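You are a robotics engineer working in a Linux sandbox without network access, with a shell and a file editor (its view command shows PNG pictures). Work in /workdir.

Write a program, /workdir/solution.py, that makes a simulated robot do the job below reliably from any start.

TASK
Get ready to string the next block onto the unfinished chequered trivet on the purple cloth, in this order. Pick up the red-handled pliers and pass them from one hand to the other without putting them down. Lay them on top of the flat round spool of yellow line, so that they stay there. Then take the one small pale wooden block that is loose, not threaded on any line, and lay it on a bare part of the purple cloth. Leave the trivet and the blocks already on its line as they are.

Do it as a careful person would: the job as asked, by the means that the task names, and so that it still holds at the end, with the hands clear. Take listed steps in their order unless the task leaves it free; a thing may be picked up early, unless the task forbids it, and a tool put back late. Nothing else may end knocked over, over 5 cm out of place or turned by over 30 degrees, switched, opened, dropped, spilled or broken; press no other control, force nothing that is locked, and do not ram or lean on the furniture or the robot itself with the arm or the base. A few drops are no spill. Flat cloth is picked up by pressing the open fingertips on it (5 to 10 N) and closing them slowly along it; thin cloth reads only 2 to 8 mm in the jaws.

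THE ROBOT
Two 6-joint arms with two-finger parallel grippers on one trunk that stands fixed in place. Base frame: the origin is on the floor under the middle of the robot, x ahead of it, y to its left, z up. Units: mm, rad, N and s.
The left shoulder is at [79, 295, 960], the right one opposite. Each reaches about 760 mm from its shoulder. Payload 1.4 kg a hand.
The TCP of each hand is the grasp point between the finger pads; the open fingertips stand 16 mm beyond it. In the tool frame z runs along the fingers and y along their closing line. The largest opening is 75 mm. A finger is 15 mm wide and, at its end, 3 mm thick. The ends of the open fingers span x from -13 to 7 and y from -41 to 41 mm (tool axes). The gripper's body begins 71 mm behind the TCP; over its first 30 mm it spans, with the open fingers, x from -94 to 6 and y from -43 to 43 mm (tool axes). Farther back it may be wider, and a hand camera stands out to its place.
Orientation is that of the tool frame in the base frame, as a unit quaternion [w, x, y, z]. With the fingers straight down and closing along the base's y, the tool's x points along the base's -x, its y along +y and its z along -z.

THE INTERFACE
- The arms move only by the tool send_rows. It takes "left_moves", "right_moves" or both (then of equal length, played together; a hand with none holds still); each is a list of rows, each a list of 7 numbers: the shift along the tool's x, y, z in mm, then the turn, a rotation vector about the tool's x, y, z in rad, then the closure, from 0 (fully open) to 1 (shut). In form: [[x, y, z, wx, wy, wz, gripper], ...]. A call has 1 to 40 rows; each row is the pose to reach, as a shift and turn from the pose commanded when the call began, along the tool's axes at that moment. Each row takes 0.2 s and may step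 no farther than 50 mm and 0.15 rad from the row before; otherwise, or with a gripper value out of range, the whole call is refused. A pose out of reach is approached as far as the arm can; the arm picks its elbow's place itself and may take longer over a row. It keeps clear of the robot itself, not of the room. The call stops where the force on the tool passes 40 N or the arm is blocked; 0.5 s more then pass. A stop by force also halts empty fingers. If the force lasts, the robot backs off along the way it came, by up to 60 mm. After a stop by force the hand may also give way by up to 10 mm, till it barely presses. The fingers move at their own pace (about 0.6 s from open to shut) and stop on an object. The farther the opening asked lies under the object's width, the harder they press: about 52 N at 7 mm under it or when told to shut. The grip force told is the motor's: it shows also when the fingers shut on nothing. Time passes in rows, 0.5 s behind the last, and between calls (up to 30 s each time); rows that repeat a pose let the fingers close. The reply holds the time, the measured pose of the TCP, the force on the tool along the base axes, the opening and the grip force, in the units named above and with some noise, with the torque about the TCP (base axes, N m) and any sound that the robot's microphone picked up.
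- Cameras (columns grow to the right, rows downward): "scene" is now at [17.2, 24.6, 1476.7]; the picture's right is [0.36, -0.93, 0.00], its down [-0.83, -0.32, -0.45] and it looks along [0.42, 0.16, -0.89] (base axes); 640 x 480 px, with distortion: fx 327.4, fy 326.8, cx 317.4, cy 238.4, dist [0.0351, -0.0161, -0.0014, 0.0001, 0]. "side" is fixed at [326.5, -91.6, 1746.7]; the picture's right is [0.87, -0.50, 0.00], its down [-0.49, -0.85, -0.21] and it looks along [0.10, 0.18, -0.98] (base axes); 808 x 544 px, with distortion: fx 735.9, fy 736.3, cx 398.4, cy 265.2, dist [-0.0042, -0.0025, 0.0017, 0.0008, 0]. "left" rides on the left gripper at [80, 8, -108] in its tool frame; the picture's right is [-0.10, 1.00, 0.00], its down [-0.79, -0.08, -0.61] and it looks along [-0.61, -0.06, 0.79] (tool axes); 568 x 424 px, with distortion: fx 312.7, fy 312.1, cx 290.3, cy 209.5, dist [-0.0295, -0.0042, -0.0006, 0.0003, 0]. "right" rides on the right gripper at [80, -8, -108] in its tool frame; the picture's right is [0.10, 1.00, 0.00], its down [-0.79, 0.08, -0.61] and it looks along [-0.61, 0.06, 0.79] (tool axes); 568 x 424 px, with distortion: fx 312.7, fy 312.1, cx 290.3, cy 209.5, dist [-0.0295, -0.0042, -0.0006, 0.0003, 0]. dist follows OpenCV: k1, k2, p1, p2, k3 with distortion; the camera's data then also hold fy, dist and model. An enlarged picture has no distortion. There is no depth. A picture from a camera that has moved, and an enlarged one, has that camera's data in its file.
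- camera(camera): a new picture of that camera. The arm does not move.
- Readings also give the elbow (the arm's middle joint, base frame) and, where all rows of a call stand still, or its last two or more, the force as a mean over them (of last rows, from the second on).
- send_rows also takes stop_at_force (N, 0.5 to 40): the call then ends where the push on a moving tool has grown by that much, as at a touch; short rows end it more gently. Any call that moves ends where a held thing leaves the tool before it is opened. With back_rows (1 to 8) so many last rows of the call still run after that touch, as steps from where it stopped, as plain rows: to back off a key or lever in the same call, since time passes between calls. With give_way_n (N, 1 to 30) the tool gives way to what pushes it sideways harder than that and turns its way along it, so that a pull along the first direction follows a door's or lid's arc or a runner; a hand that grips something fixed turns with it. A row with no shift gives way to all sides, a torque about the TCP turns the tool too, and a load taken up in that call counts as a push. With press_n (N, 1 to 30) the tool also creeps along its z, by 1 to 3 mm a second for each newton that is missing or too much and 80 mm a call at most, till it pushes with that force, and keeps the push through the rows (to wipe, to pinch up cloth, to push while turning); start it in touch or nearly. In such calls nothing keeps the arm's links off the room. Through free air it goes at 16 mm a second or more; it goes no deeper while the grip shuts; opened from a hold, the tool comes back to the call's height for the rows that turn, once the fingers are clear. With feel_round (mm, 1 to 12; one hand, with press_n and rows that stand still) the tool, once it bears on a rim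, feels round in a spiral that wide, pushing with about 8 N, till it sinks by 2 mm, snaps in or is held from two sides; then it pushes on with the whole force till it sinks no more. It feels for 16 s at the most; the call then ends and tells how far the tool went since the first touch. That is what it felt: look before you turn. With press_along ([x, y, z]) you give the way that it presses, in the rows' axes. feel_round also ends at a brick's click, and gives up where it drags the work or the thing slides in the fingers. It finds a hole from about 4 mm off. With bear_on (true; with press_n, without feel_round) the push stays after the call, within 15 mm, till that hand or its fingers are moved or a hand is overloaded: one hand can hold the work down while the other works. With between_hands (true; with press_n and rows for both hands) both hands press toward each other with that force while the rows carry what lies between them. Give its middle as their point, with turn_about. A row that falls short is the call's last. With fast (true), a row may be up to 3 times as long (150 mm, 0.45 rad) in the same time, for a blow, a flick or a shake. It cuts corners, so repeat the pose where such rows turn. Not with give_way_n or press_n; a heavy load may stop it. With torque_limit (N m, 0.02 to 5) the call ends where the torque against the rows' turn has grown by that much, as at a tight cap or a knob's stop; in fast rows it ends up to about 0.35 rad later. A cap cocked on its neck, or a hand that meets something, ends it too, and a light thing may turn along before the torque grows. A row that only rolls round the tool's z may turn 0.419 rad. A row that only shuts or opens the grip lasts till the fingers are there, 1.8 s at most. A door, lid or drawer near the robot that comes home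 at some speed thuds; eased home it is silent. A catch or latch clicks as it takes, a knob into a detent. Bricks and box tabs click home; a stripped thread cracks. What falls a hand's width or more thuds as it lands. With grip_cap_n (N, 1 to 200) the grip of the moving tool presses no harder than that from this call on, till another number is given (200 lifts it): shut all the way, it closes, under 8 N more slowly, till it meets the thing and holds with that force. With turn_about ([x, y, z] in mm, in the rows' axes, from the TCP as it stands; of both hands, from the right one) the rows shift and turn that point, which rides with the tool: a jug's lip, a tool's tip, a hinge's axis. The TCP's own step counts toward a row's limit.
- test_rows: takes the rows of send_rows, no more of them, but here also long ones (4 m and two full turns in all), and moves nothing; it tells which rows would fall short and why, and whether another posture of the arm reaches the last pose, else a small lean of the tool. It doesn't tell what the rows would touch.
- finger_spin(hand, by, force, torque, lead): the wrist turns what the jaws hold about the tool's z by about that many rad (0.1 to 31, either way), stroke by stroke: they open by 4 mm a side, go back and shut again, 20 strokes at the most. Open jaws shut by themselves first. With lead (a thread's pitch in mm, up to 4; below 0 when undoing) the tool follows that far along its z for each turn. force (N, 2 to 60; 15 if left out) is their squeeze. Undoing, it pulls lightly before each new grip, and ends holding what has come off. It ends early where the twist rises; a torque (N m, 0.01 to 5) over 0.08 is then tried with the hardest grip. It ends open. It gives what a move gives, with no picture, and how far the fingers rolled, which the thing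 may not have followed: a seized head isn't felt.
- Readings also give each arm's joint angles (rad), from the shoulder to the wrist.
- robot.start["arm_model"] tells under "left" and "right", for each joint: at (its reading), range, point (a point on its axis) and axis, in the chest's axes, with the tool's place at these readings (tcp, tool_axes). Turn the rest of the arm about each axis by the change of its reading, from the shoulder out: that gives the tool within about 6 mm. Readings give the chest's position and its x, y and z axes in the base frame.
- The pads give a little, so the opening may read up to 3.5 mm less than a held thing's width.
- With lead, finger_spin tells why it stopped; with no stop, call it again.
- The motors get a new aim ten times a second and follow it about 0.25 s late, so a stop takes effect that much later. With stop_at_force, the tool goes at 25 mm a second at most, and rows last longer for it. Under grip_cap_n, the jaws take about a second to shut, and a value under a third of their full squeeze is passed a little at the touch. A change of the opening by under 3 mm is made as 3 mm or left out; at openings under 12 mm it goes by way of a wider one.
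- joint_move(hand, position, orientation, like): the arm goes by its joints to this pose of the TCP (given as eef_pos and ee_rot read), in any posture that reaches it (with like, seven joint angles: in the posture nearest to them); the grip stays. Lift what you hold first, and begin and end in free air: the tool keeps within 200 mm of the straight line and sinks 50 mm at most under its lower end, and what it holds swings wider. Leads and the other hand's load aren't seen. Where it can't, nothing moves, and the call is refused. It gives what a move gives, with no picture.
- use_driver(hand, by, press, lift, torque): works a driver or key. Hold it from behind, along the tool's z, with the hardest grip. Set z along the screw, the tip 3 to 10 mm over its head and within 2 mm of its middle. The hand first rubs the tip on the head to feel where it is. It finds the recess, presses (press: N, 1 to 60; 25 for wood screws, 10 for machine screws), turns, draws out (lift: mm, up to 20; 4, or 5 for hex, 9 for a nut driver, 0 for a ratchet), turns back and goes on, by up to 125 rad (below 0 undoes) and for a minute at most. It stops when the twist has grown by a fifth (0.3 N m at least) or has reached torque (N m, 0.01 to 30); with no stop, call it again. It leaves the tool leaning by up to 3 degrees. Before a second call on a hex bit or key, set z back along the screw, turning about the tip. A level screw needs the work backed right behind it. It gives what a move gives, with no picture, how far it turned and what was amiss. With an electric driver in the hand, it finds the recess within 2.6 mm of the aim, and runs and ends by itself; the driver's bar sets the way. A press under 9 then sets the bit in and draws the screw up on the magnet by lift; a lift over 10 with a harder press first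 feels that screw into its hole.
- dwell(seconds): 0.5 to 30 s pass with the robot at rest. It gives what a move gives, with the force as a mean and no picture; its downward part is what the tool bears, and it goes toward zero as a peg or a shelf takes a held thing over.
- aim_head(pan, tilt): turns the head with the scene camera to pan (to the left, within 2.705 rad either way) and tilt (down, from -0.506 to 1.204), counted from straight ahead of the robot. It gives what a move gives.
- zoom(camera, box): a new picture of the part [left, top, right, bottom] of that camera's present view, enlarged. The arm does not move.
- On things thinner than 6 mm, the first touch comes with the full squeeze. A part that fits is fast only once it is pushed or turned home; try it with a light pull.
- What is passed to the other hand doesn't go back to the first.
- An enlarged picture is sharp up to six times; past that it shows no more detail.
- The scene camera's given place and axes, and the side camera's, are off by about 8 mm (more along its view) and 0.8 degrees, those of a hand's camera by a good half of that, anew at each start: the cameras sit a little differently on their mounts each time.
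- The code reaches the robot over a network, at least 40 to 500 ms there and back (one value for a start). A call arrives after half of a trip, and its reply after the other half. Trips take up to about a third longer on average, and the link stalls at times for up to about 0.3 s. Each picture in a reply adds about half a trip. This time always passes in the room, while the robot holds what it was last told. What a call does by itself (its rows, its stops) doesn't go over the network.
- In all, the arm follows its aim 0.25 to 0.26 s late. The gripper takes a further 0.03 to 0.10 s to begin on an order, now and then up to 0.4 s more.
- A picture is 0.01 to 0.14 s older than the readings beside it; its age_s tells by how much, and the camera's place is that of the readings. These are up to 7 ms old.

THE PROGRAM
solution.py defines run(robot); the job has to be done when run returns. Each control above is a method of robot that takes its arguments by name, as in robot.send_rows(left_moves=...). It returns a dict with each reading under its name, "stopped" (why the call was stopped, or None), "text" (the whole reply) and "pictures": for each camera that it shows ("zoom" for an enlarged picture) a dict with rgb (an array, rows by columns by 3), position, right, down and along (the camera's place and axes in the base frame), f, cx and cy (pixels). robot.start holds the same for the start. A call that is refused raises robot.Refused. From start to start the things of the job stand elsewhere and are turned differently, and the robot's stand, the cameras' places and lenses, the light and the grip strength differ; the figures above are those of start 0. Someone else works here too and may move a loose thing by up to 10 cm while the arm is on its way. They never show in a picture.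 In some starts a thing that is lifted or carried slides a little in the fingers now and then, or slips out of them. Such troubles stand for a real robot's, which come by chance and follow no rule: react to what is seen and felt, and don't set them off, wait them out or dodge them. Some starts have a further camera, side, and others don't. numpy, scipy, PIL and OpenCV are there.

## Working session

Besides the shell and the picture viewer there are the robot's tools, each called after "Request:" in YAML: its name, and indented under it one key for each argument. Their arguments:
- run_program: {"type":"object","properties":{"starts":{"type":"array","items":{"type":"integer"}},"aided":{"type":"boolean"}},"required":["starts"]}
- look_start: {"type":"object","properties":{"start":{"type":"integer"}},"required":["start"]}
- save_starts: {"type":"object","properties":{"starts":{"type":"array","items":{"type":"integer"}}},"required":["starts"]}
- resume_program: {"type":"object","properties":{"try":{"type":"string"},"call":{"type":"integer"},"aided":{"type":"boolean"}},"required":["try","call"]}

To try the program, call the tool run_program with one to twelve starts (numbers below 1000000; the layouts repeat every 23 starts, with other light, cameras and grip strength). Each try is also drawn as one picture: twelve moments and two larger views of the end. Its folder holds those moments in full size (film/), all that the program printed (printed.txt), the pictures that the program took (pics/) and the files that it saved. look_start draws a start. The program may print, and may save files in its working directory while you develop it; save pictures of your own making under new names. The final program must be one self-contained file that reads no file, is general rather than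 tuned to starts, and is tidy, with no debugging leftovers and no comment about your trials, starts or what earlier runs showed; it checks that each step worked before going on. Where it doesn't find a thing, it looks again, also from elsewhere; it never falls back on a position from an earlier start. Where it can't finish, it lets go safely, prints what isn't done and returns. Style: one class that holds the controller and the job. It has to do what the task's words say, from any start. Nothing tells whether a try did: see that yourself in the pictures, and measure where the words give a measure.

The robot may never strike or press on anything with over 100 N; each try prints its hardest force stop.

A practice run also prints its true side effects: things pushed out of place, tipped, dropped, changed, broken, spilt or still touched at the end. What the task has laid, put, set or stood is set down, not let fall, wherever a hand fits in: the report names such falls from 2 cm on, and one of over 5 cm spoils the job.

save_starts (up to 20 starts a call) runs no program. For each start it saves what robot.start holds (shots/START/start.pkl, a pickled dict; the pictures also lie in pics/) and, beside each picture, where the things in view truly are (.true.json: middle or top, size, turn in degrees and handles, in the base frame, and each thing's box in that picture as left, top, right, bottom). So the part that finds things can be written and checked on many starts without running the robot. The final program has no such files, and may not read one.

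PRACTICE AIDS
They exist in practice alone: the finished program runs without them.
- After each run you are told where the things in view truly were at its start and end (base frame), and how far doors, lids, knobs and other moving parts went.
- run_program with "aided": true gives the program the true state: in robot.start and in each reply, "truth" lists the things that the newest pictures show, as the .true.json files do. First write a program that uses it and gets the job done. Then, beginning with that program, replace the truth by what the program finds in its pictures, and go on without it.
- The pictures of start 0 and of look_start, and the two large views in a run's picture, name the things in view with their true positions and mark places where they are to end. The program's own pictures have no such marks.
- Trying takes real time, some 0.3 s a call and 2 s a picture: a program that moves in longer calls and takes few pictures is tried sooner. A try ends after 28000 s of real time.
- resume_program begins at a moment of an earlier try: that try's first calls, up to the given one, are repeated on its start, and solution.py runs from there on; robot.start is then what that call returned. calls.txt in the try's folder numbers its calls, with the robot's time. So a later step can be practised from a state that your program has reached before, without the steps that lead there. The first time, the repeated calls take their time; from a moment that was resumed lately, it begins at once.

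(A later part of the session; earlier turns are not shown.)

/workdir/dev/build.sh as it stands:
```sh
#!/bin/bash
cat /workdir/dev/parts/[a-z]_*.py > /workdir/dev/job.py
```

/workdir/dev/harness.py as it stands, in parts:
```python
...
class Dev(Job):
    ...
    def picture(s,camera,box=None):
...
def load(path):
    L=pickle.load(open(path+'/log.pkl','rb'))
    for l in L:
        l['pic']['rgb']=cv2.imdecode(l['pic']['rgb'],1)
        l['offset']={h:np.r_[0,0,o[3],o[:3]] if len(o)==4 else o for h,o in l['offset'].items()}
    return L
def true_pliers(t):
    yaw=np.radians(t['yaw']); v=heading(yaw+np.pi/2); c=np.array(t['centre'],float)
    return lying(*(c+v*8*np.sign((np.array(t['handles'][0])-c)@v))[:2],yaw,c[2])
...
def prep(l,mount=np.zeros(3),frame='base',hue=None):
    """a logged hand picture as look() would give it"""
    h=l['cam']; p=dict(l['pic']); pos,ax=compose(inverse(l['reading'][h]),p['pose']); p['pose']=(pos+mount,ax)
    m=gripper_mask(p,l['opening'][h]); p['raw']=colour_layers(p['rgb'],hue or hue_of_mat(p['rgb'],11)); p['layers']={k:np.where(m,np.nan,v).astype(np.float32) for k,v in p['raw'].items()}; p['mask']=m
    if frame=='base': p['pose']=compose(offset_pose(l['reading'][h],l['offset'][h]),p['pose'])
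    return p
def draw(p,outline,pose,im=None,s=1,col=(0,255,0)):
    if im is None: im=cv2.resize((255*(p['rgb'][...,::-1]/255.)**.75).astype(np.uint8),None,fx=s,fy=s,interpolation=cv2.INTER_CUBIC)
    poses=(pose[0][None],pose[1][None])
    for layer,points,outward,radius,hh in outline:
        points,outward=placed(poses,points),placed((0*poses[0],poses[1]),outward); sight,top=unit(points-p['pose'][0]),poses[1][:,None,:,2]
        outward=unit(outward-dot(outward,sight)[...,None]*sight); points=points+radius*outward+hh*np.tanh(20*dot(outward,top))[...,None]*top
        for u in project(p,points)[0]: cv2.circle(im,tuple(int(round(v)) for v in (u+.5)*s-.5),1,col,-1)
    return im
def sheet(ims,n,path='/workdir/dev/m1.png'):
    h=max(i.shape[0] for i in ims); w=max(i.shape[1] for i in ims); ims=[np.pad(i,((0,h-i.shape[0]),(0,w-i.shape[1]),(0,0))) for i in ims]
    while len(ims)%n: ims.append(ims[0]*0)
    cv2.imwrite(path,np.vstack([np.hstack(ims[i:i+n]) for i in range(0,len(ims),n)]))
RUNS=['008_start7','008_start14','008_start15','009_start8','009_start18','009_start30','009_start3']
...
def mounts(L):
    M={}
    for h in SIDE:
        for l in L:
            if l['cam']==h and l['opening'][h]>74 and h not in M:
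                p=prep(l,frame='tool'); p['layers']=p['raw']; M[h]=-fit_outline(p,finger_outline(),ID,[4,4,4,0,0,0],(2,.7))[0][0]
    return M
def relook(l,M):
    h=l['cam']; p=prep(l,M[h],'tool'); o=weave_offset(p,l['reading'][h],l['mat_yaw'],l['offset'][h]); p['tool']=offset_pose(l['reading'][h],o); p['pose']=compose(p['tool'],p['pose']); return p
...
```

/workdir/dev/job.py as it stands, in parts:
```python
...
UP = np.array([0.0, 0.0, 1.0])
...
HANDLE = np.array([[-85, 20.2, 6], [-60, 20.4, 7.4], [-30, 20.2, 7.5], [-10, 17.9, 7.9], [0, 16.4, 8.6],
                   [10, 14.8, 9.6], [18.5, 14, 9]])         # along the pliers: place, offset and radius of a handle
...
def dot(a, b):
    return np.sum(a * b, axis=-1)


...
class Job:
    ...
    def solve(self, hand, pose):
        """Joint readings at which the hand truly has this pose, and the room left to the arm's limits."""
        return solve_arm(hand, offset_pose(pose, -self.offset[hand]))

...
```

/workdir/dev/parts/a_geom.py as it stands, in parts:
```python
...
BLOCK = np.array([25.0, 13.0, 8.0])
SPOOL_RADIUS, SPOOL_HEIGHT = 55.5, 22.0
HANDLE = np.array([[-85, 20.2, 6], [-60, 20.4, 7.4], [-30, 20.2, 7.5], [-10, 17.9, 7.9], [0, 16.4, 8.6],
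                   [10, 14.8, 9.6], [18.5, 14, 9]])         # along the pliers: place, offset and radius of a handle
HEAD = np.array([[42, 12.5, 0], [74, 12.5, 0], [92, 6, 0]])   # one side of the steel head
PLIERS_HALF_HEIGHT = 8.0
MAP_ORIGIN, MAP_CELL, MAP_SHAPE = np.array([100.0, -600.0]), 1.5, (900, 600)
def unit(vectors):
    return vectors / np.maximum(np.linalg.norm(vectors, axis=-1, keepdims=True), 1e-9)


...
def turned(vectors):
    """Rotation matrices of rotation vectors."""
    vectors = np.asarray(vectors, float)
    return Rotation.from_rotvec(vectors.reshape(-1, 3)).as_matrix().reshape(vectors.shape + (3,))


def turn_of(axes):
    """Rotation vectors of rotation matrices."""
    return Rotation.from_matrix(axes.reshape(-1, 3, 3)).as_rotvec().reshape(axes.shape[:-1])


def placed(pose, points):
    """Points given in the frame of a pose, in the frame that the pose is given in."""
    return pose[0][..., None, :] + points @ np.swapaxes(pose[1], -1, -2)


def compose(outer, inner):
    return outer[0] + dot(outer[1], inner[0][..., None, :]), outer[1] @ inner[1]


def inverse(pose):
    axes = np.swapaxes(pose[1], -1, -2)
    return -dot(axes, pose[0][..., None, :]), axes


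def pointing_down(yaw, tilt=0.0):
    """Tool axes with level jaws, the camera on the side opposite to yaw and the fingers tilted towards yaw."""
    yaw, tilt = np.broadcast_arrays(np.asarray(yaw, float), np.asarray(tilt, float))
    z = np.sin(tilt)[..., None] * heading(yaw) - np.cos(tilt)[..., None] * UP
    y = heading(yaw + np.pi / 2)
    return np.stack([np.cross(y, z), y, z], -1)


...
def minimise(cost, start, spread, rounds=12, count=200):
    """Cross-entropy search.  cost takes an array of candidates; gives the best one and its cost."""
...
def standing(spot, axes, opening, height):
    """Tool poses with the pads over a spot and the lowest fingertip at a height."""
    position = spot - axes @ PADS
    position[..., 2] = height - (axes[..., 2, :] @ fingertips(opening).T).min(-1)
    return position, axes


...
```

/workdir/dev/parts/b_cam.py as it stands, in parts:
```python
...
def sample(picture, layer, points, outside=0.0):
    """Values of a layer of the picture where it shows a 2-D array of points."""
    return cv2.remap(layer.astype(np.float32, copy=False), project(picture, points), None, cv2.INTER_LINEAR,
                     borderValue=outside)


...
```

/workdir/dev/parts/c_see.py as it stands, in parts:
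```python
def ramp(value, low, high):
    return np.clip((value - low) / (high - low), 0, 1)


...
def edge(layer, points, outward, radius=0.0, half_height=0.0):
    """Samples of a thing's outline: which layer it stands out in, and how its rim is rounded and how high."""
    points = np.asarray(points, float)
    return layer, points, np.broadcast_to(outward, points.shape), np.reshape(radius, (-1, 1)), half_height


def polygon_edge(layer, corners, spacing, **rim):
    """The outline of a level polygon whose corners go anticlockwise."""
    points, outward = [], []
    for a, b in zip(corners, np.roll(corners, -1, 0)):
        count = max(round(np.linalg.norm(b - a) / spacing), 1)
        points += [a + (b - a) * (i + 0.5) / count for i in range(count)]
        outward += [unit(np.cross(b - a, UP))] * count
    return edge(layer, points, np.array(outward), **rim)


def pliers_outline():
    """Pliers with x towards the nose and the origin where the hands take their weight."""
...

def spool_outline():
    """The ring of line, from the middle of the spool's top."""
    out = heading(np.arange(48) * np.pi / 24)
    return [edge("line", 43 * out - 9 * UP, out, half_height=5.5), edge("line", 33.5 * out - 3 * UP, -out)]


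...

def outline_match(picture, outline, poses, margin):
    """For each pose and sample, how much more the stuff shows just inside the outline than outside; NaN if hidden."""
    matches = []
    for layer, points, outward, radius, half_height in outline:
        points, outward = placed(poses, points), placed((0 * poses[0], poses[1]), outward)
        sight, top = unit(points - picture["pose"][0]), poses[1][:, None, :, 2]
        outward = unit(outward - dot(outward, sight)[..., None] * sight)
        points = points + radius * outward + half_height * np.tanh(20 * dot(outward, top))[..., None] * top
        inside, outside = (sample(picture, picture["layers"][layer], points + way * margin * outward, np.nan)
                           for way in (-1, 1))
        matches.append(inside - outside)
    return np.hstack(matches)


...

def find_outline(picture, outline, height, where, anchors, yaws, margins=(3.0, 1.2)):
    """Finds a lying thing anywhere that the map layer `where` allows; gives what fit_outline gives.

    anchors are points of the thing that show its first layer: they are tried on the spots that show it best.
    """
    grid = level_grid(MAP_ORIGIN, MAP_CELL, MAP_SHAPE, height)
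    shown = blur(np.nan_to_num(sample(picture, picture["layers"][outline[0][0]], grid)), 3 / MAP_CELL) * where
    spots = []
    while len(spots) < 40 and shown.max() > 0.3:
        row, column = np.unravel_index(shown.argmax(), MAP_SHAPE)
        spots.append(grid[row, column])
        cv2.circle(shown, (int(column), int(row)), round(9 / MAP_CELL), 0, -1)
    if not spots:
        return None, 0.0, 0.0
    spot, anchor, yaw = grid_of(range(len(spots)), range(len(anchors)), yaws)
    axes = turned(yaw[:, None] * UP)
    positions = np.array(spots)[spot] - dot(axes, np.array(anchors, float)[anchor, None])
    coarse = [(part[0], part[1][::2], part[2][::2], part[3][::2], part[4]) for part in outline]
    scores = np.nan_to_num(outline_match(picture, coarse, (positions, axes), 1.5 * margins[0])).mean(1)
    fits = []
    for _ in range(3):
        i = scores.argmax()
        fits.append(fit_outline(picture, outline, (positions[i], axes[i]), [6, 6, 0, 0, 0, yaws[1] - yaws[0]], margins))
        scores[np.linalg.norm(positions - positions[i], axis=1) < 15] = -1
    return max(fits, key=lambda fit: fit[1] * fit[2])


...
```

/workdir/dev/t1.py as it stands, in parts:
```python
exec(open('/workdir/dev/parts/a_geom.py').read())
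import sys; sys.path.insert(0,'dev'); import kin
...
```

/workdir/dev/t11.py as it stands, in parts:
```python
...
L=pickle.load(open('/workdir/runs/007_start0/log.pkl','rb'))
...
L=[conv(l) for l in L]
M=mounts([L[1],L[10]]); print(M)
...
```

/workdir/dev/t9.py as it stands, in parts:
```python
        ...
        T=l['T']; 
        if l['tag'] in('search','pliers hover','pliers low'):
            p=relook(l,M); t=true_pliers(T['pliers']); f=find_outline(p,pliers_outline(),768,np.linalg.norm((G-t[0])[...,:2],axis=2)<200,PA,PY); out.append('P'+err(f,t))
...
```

View /workdir/dev/m1.png

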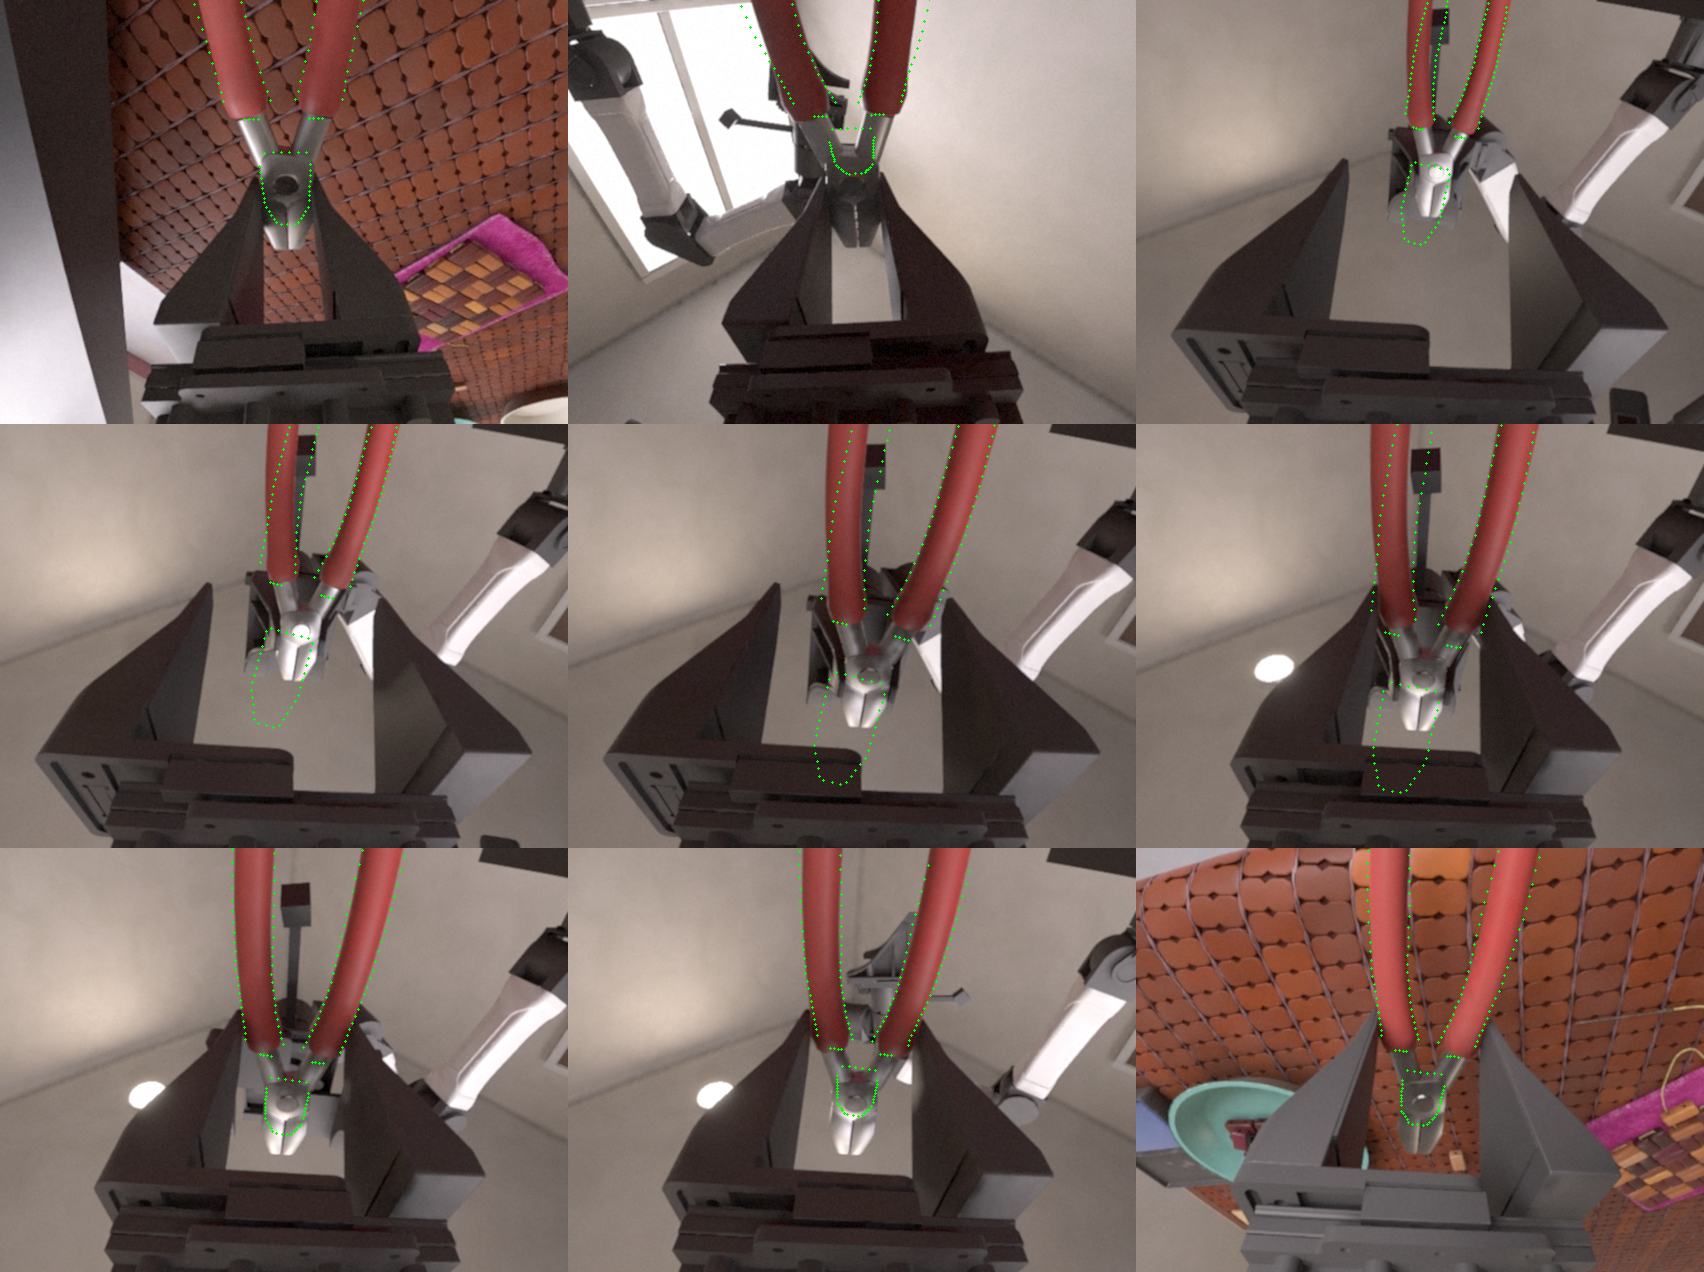

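```bash
cd /workdir; python - <<'E'
C='dev/parts/c_see.py'
s=open(C).read()
i=s.index('def outline_match'); j=s.index('def find_outline')
s=s[:i]+'''def across_outline(picture, outline, poses, steps):
    """For each pose: the outline's points, their outward directions, and their layers' values so many mm outward."""
    found = []
    for layer, points, outward, radius, half_height in outline:
        points, outward = placed(poses, points), placed((0 * poses[0], poses[1]), outward)
        sight, top = unit(points - picture["pose"][0]), poses[1][:, None, :, 2]
        outward = unit(outward - dot(outward, sight)[..., None] * sight)
        points = points + radius * outward + half_height * np.tanh(20 * dot(outward, top))[..., None] * top
        values = [sample(picture, picture["layers"][layer], points + step * outward, np.nan) for step in steps]
        found.append((points, outward, np.stack(values, -1)))
    return [np.concatenate(parts, 1) for parts in zip(*found)]


def outline_match(picture, outline, poses, margin):
    """For each pose and point, how much more the stuff shows just inside the outline than outside; NaN if hidden."""
    return across_outline(picture, outline, poses, (-margin, margin))[2] @ [1, -1]


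def edge_misses(picture, outline, pose, reach):
    """The outline's points, outward directions, how far outward the picture's edge lies, and how clear it is."""
    points, outward, values = (a[0] for a in across_outline(picture, outline, (pose[0][None], pose[1][None]),
                                                            np.linspace(-reach, reach, 15)))
    values = np.where(np.isfinite(values.sum(1, keepdims=True)), values, 0)
    inside, outside = values[:, :2].mean(1), values[:, -2:].mean(1)
    share = (values.mean(1) - outside) / np.maximum(inside - outside, 0.1)
    return points, outward, reach * (2 * np.clip(share, 0, 1) - 1), ramp(inside - outside, 0.25, 0.7)


def fit_outline(picture, outline, guess, spread, margin=3.0):
    """Fits an outline to a picture near a guessed pose: a coarse search, then least squares on the edges.

    spread holds how far the guess may be off: shifts along and turns about the thing's own axes.  Gives the
    pose, how well the part of the outline that is in view matches (0 to 1), and the share that is in view.
    """
    def poses(steps):
        return compose(guess, ((steps * spread)[..., :3], turned((steps * spread)[..., 3:])))

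    def cost(steps):
        return 0.01 * dot(steps, steps) - np.nan_to_num(outline_match(picture, outline, poses(steps), margin)).mean(1)

    best = minimise(cost, np.zeros(6), 1.0, rounds=8)[0]
    for reach in margin * np.array([1.5, 1.5, 1.2, 1, 0.8, 0.8]):
        position, axes = poses(best)
        points, outward, misses, clear = edge_misses(picture, outline, (position, axes), reach)
        slopes = np.hstack([outward @ guess[1], np.cross(points - position, outward) @ guess[1]]) * spread
        slopes = np.hstack([slopes, np.ones((len(slopes), 1))])     # blur may swell or shrink the whole outline
        step = np.zeros(7)
        for _ in range(4):
            weighted = slopes.T * clear / (1 + ((misses - slopes @ step) / (0.25 * reach)) ** 2)
            step = np.linalg.solve(weighted @ slopes + np.eye(7), weighted @ misses - np.append(best, 0))
        best = best + step[:6]
    match = outline_match(picture, outline, poses(best[None]), 2.0)[0]
    seen = np.isfinite(match)
    return poses(best), match[seen].sum() / max(seen.sum(), 1), seen.mean()


'''+s[j:]
s=s.replace('anchors, yaws, margins=(3.0, 1.2)):','anchors, yaws, margin=3.0):').replace('1.5 * margins[0]','1.5 * margin').replace('yaws[1] - yaws[0]], margins))','yaws[1] - yaws[0]], margin))')
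open(C,'w').write(s)
H='dev/harness.py'; s=open(H).read(); s=s.replace('[4,4,4,0,0,0],(2,.7))','[4,4,4,0,0,0],1.5)'); open(H,'w').write(s)
E
dev/build.sh; cat > dev/t12.py <<'E'
import sys; sys.path.insert(0,'dev')
from harness import *
exec(open('dev/t11.py').read().split('ims=[]')[0])
V=[]
for r in RUNS:
    K=load('runs/'+r); m=mounts(K); print(r,m)
    for l in K:
        if l['tag'] in('pliers hover','pliers low'):
            p=relook(l,m); f=fit_outline(p,pliers_outline(),true_pliers(l['T']['pliers']),[10,10,0,0,0,.1])
            if f[1]>.6: V.append([p,f[0],np.array([10,10,1.5,.01,.01,.1]),f[0],r+l['tag']])
g=inverse(standing(np.array([50.,0,0]),pointing_down(0,0.),24,-8))
for i in (7,8,9): V.append([prep(L[i],M['left'],'tool',11),g,np.array([8,3,3,.04,.04,.05]),g,str(i)])
g=(np.array([-3.,0,8]),turned([0,0,np.pi]))
g=(g[0],g[1]@turned([0,0,0]))
for i,z in ((10,95),(11,48),(12,10),(16,8),(17,8),(18,8),(19,8)):
    gg=(np.array([-3.,7 if i<16 else 0,z]),pointing_down(0.,0.).T); V.append([prep(L[i],M['right'],'tool',11),gg,np.array([8,5,6,.06,.06,.08]),gg,str(i)])
U=np.array([-80,-60,-40,-25,-10,0,6,12.])
def model(t):
    u=np.arange(-78,13,3.); v=np.interp(u,U,t[:8]); r=np.interp(u,U,t[8:16]); parts=[]
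    for side in(-1,1):
        sp=np.stack([u,side*v,0*u],1); parts+=[edge('handle',sp,[0,o,0],r,t[16]) for o in(-1,1)]
        parts.append(edge('handle',[[-82,side*t[0]+d,0] for d in(-3,-1,1,3)],[-1,0,0],3,t[17]))
        parts.append(edge('handle',[[t[18],side*t[19]+d,0] for d in(-3,-1,1,3)],[1,0,0],0,t[20]))
    H=np.array([[t[21],t[22],0],[t[23],t[24],0],[t[25],t[26],0]]); cs=np.vstack([H*[1,-1,1],H[::-1]]); P=[];O=[]
    for a,b,n in zip(cs,cs[1:],(8,5,3,5,8)):
        P+=[a+(b-a)*(i+.5)/n for i in range(n)]; O+=[unit(np.cross(b-a,UP))]*n
    return parts+[edge('steel',P,np.array(O),0,t[27])]
t=np.r_[np.interp(U,HANDLE[:,0],HANDLE[:,1]),np.interp(U,HANDLE[:,0],HANDLE[:,2])-.5,1,3,18,14,3,42,12,72,12,90,6,4]; t0=t.copy()
for it in range(8):
    for v in V: v[1]=fit_outline(v[0],model(t),v[3],v[2])[0] if it in(0,3) else v[1]
    n=len(t)+7*len(V); A=np.zeros((n,n)); b=np.zeros(n); res=[]
    for k,(p,pose,sp,g,name) in enumerate(V):
        pts,out,miss,cl=edge_misses(p,model(t),pose,2.5); J=np.zeros((len(pts),n))
        for j in range(len(t)):
            d=t.copy(); d[j]+=.1; J[:,j]=dot(across_outline(p,model(d),(pose[0][None],pose[1][None]),[0])[0][0]-pts,out)/.1
        o=len(t)+7*k; J[:,o:o+6]=np.hstack([out@pose[1],np.cross(pts-pose[0],out)@pose[1]]); J[:,o+6]=1
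        w=cl/(1+(miss/1.)**2); A+=(J.T*w)@J; b+=(J.T*w)@miss; rel=compose(inverse(g),pose); s=np.r_[sp,.4]
        A[o:o+7,o:o+7]+=np.diag(1/s**2); b[o:o+7]-=np.r_[rel[0],turn_of(rel[1]),0]/s**2; res.append(np.sqrt((w*miss**2).sum()/w.sum()))
    A[:len(t),:len(t)]+=np.eye(len(t))/9; b[:len(t)]-=(t-t0)/9; x=np.linalg.solve(A,b); t+=x[:len(t)]
    for k,v in enumerate(V): o=len(t)+7*k; v[1]=compose(v[1],(x[o:o+3],turned(x[o+3:o+6])))
print(np.array(res),x[len(t)+6::7]); print(U,t[:8],t[8:16],t[16:],sep='\n')
for p,pose,sp,g,name in V[-10:]: rel=compose(inverse(g),pose); print(name,pose[0].round(1),np.degrees(turn_of(rel[1])).round(1))
sheet([draw(v[0],model(t),v[1]) for v in V[:2]+V[-10:-8]+V[-8:-5]+V[-2:]],3)
E
python dev/t12.py
```

```text
{'left': array([ 2.24,  4.18, -3.93]), 'right': array([-4.38, -1.24, -0.45])}
008_start7 {'left': array([-1.47, -4.04, -2.27]), 'right': array([ 2.09,  2.19, -2.49])}
008_start14 {'left': array([-4.27,  5.11, -0.13]), 'right': array([ 4.5 , -1.34, -7.57])}
008_start15 {'left': array([-6.51, -3.03,  1.86])}
009_start8 {'left': array([-7.57, -0.89,  2.51]), 'right': array([-1.24,  4.25,  2.76])}
009_start18 {'left': array([ 1.72,  2.48, -0.4 ]), 'right': array([-3.15, -3.09,  3.23])}
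009_start30 {'left': array([-1.2 , -5.25,  2.38]), 'right': array([ 0.63, -2.21,  2.31])}
009_start3 {'left': array([-1.36, -1.66,  0.52]), 'right': array([-0.79,  2.98, -5.09])}
[0.49 0.51 0.42 0.4  0.39 0.42 0.47 0.64 0.42 0.66 0.5  0.61 0.5  0.41 0.37 1.16 0.49 0.44 0.44 0.51 0.51 0.56 0.38] [ 0.26  0.21  0.09  0.04  0.04  0.15  0.12  0.5   0.2   0.43  0.21  0.43  0.35  0.13 -0.13 -0.89 -0.32 -0.3  -0.3  -0.39 -0.43 -0.48 -0.04]
[-80. -60. -40. -25. -10.   0.   6.  12.]
[20.28 20.71 20.58 19.47 17.66 15.79 15.01 14.52]
[6.47 6.72 6.94 7.14 7.64 8.48 9.36 8.77]
[ 0.25  2.26 15.18 13.24  0.88 40.01 11.59 69.44 12.7  86.87  6.8   3.57]
7 [50.6  5.2  8.7] [ 0.3 -0.4 -4.6]
8 [50.7  5.   8.4] [ 0.4 -0.2 -4.4]
9 [50.1  2.   9.4] [ 0.3 -0.1 -1.3]
10 [ 5.9  9.4 91.5] [0.7 0.9 0.1]
11 [ 7.5  9.  48. ] [ 0.4  0.9 -0.6]
12 [ 4.6  8.2 12.5] [-1.3  0.8 -0.7]
16 [ 1.9  0.9 12.3] [-0.6  0.7  0.5]
17 [ 2.   0.8 11.8] [0.3 0.2 0.5]
18 [ 3.2  0.4 10.5] [-0.8 -1.2  0. ]
19 [ 1.6  0.1 13.3] [-0.8 -0.2  0.3]
```

View /workdir/dev/m1.png

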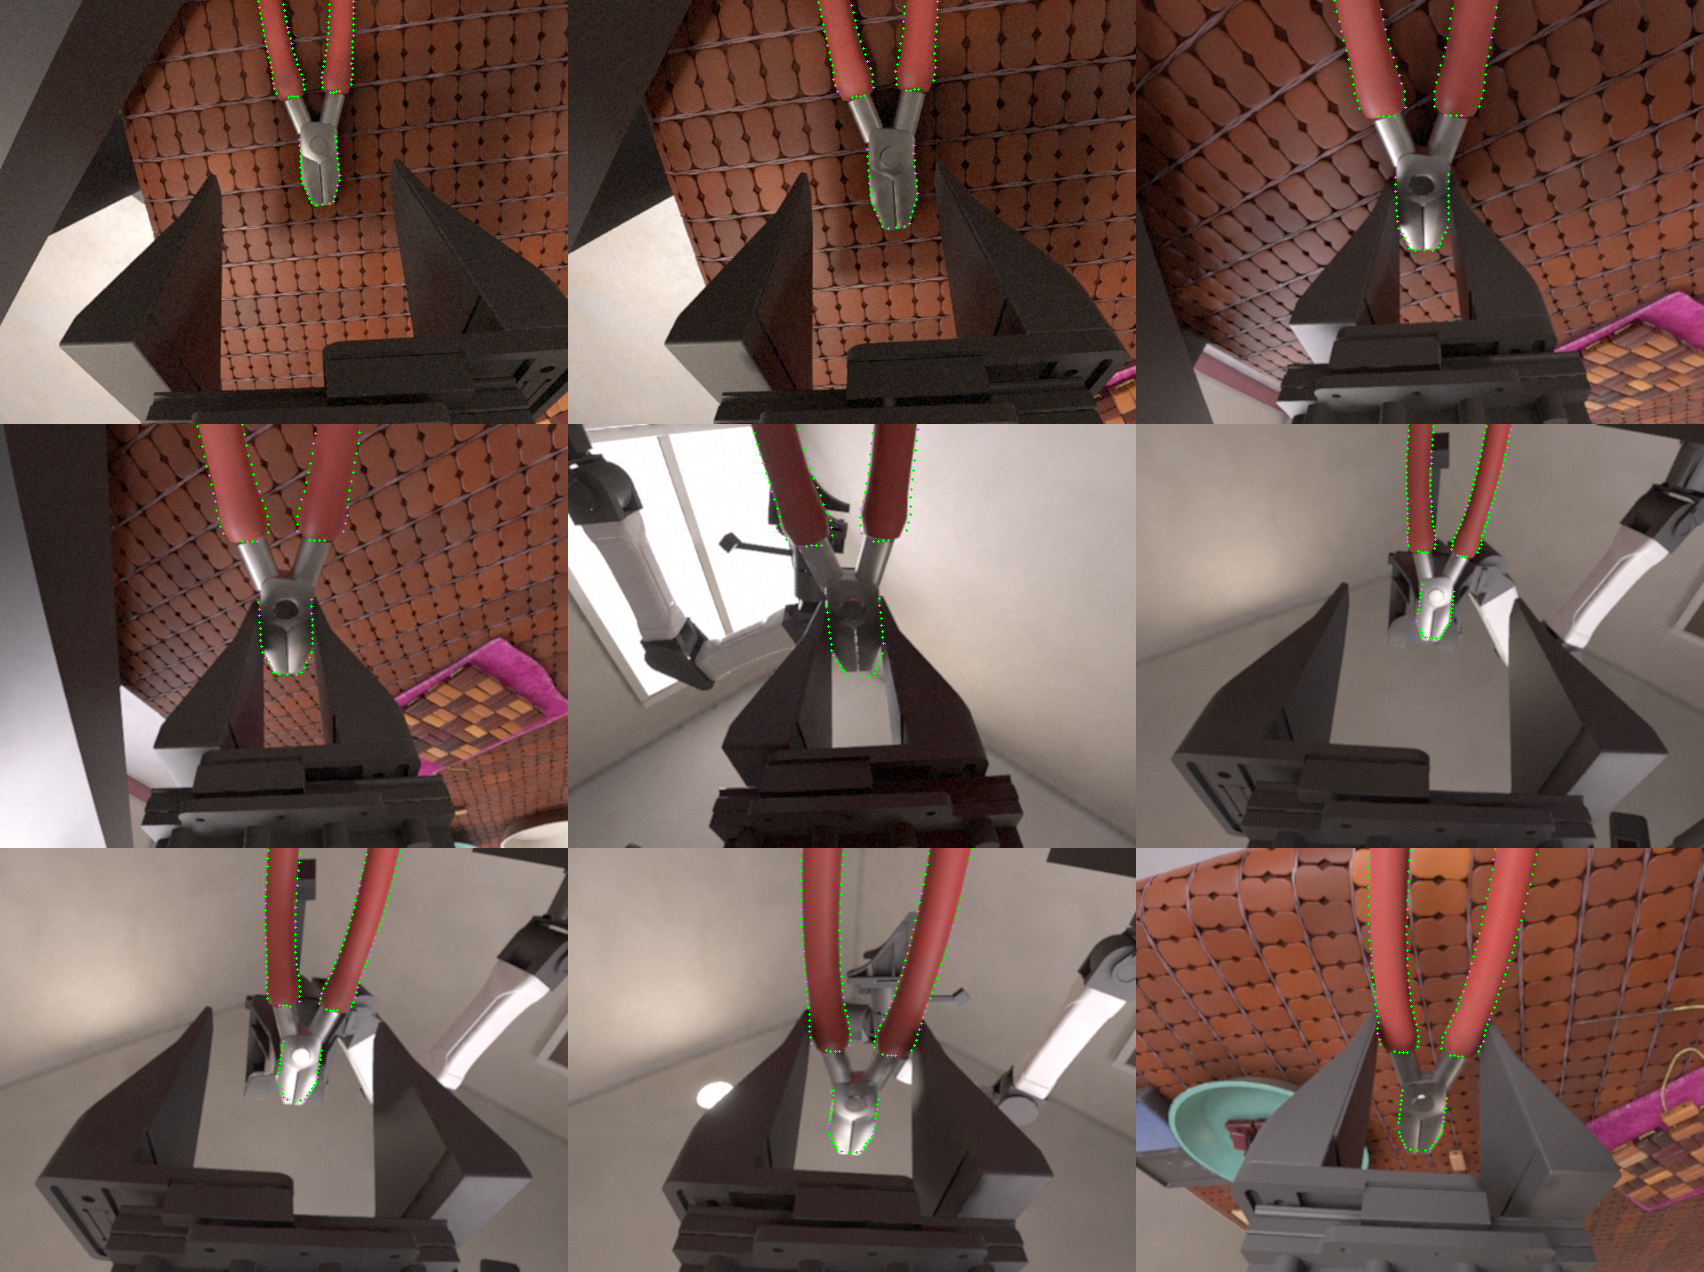

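```bash
cd /workdir; python - <<'E'
A='dev/parts/a_geom.py'; C='dev/parts/c_see.py'
s=open(A).read()
i=s.index('HANDLE = np.array'); j=s.index('PLIERS_HALF_HEIGHT')
s=s[:i]+'''HANDLE = np.array([[-82, 20.3, 6.5], [-60, 20.7, 6.7], [-40, 20.6, 6.9], [-25, 19.5, 7.1], [-10, 17.7, 7.6],
                   [0, 15.8, 8.5], [6, 15, 9.3], [15, 14.2, 8.5]])   # along the pliers: place, offset, radius of a handle
HEAD = np.array([[40, 11.6, 0], [69.5, 12.7, 0], [87, 6.8, 0]])      # one side of the steel head
'''+s[j:]
open(A,'w').write(s)
s=open(C).read()
i=s.index('def polygon_edge'); j=s.index('def spool_outline')
s=s[:i]+'''def straight_edges(layer, corners, spacing, **rim):
    """The outline along level corners that go anticlockwise."""
    points, outward = [], []
    for a, b in zip(corners, corners[1:]):
        count = max(round(np.linalg.norm(b - a) / spacing), 1)
        points += [a + (b - a) * (i + 0.5) / count for i in range(count)]
        outward += [unit(np.cross(b - a, UP))] * count
    return edge(layer, points, np.array(outward), **rim)


def pliers_outline():
    """Pliers with x towards the nose and the origin on the swell of the handles, near their balance point."""
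    u = np.arange(-78, 13, 3.0)
    v, radius = (np.interp(u, HANDLE[:, 0], HANDLE[:, i]) for i in (1, 2))
    across = np.array([[0, d, 0] for d in (-3, -1, 1, 3)])
    parts = []
    for side in (-1, 1):
        parts += [edge("handle", np.stack([u, side * v, 0 * u], 1), [0, out, 0], radius) for out in (-1, 1)]
        parts += [edge("handle", HANDLE[0] * [1, side, 0] + across, [-1, 0, 0], 3, 2.3),
                  edge("handle", HANDLE[-1] * [1, side, 0] + across, [1, 0, 0], 0, 0.9)]
    return parts + [straight_edges("steel", np.vstack([HEAD * [1, -1, 1], HEAD[::-1]]), 3.5, half_height=3.6)]


def block_outline(width, height):
    corners = np.array([[1, 1, 0], [-1, 1, 0], [-1, -1, 0], [1, -1, 0], [1, 1, 0]]) * [BLOCK[0] / 2 - 1, width / 2 - 1, 0]
    return [straight_edges("wood", corners, 1.5, radius=1, half_height=height / 2 - 1)]


'''+s[j:]
open(C,'w').write(s)
E
dev/build.sh; cat > dev/t13.py <<'E'
import sys; sys.path.insert(0,'dev')
from harness import *
exec(open('dev/t11.py').read().split('ims=[]')[0])
O=pliers_outline(); rng=np.random.default_rng(1)
R0=pointing_down(0.,0.).T; Rl=inverse(standing(np.array([50.,0,0]),pointing_down(0,0.),24,-8))[1]
cases=[(8,(50.7,5,8.4),Rl@turned([0,0,-.08]),[6,3,5,.05,.2,.08],3),(9,(50.1,2,9.4),Rl,[6,3,5,.05,.2,.08],3),(10,(5.9,9.4,91.5),R0,[15,15,15,.1,.1,.1],5),(11,(7.5,9,48),R0,[6,6,6,.05,.05,.05],3),(12,(4.6,8.2,12.5),R0,[5,5,5,.05,.05,.05],3),(18,(2.5,.4,11.5),R0,[6,3,5,.05,.2,.08],3),(19,(2,.2,12.5),R0,[6,3,5,.05,.2,.08],3)]
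for i,pos,R,sp,mg in cases:
    p=prep(L[i],M[L[i]['cam']],'tool',11); tr=(np.array(pos,float),R); out=[]; t=time.time()
    for k in range(20):
        d=rng.standard_normal(6)*sp; g=compose(tr,(d[:3],turned(d[3:]))); f=fit_outline(p,O,g,sp,mg); rel=compose(inverse(tr),f[0]); out.append(np.r_[rel[0],np.degrees(turn_of(rel[1])),f[1]])
    out=np.array(out); print(i,'med',np.median(out,0).round(1),'sd',out.std(0).round(1),'worst',np.sort(np.linalg.norm(out[:,:3],axis=1))[-4:].round(1),np.sort(out[:,6])[:4],'%.2fs'%((time.time()-t)/20))
E
python dev/t13.py
```

```text
{'left': array([ 2.24,  4.18, -3.93]), 'right': array([-4.38, -1.24, -0.45])}
8 med [ 0.5 -0.1 -0.5  0.5 -0.  -0.1  1. ] sd [0.1 0.1 0.2 1.7 0.1 0.1 0. ] worst [1.  1.1 1.2 1.2] [0.95 0.95 0.95 0.95] 0.10s
9 med [ 1.1 -0.2 -1.7  0.6  1.2 -1.5  0.8] sd [1.  0.2 1.9 2.7 4.3 0.5 0. ] worst [3.6 4.3 4.3 8.4] [0.7  0.74 0.75 0.76] 0.10s
10 med [ 0.4  0.  -0.1  0.4  1.3  0.1  0.8] sd [0.8 0.1 1.5 3.  2.  0.2 0. ] worst [2.1 2.1 3.7 4.8] [0.77 0.77 0.77 0.77] 0.10s
11 med [ 0.8  0.1 -0.9  1.   2.  -0.4  0.8] sd [0.7 0.1 1.2 1.6 1.5 0.2 0. ] worst [2.9 2.9 3.6 3.8] [0.77 0.77 0.77 0.77] 0.10s
12 med [ 1.2  0.2 -1.1  1.   1.4 -0.5  0.8] sd [1.4 0.2 1.6 2.3 1.5 0.3 0. ] worst [4.2 4.4 4.7 4.7] [0.8  0.8  0.81 0.81] 0.10s
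18 med [-1.5 -0.2  1.9  0.2 -2.4 -0.   0.8] sd [5.2 0.4 1.9 2.2 2.2 0.3 0.1] worst [ 4.5  5.9  7.6 21.7] [0.54 0.81 0.82 0.82] 0.11s
19 med [ 0.8 -0.  -1.   0.1 -0.1  0.3  1. ] sd [0.4 0.1 0.4 1.4 0.6 0.  0. ] worst [1.7 1.8 1.9 1.9] [0.96 0.96 0.96 0.96] 0.11s
```

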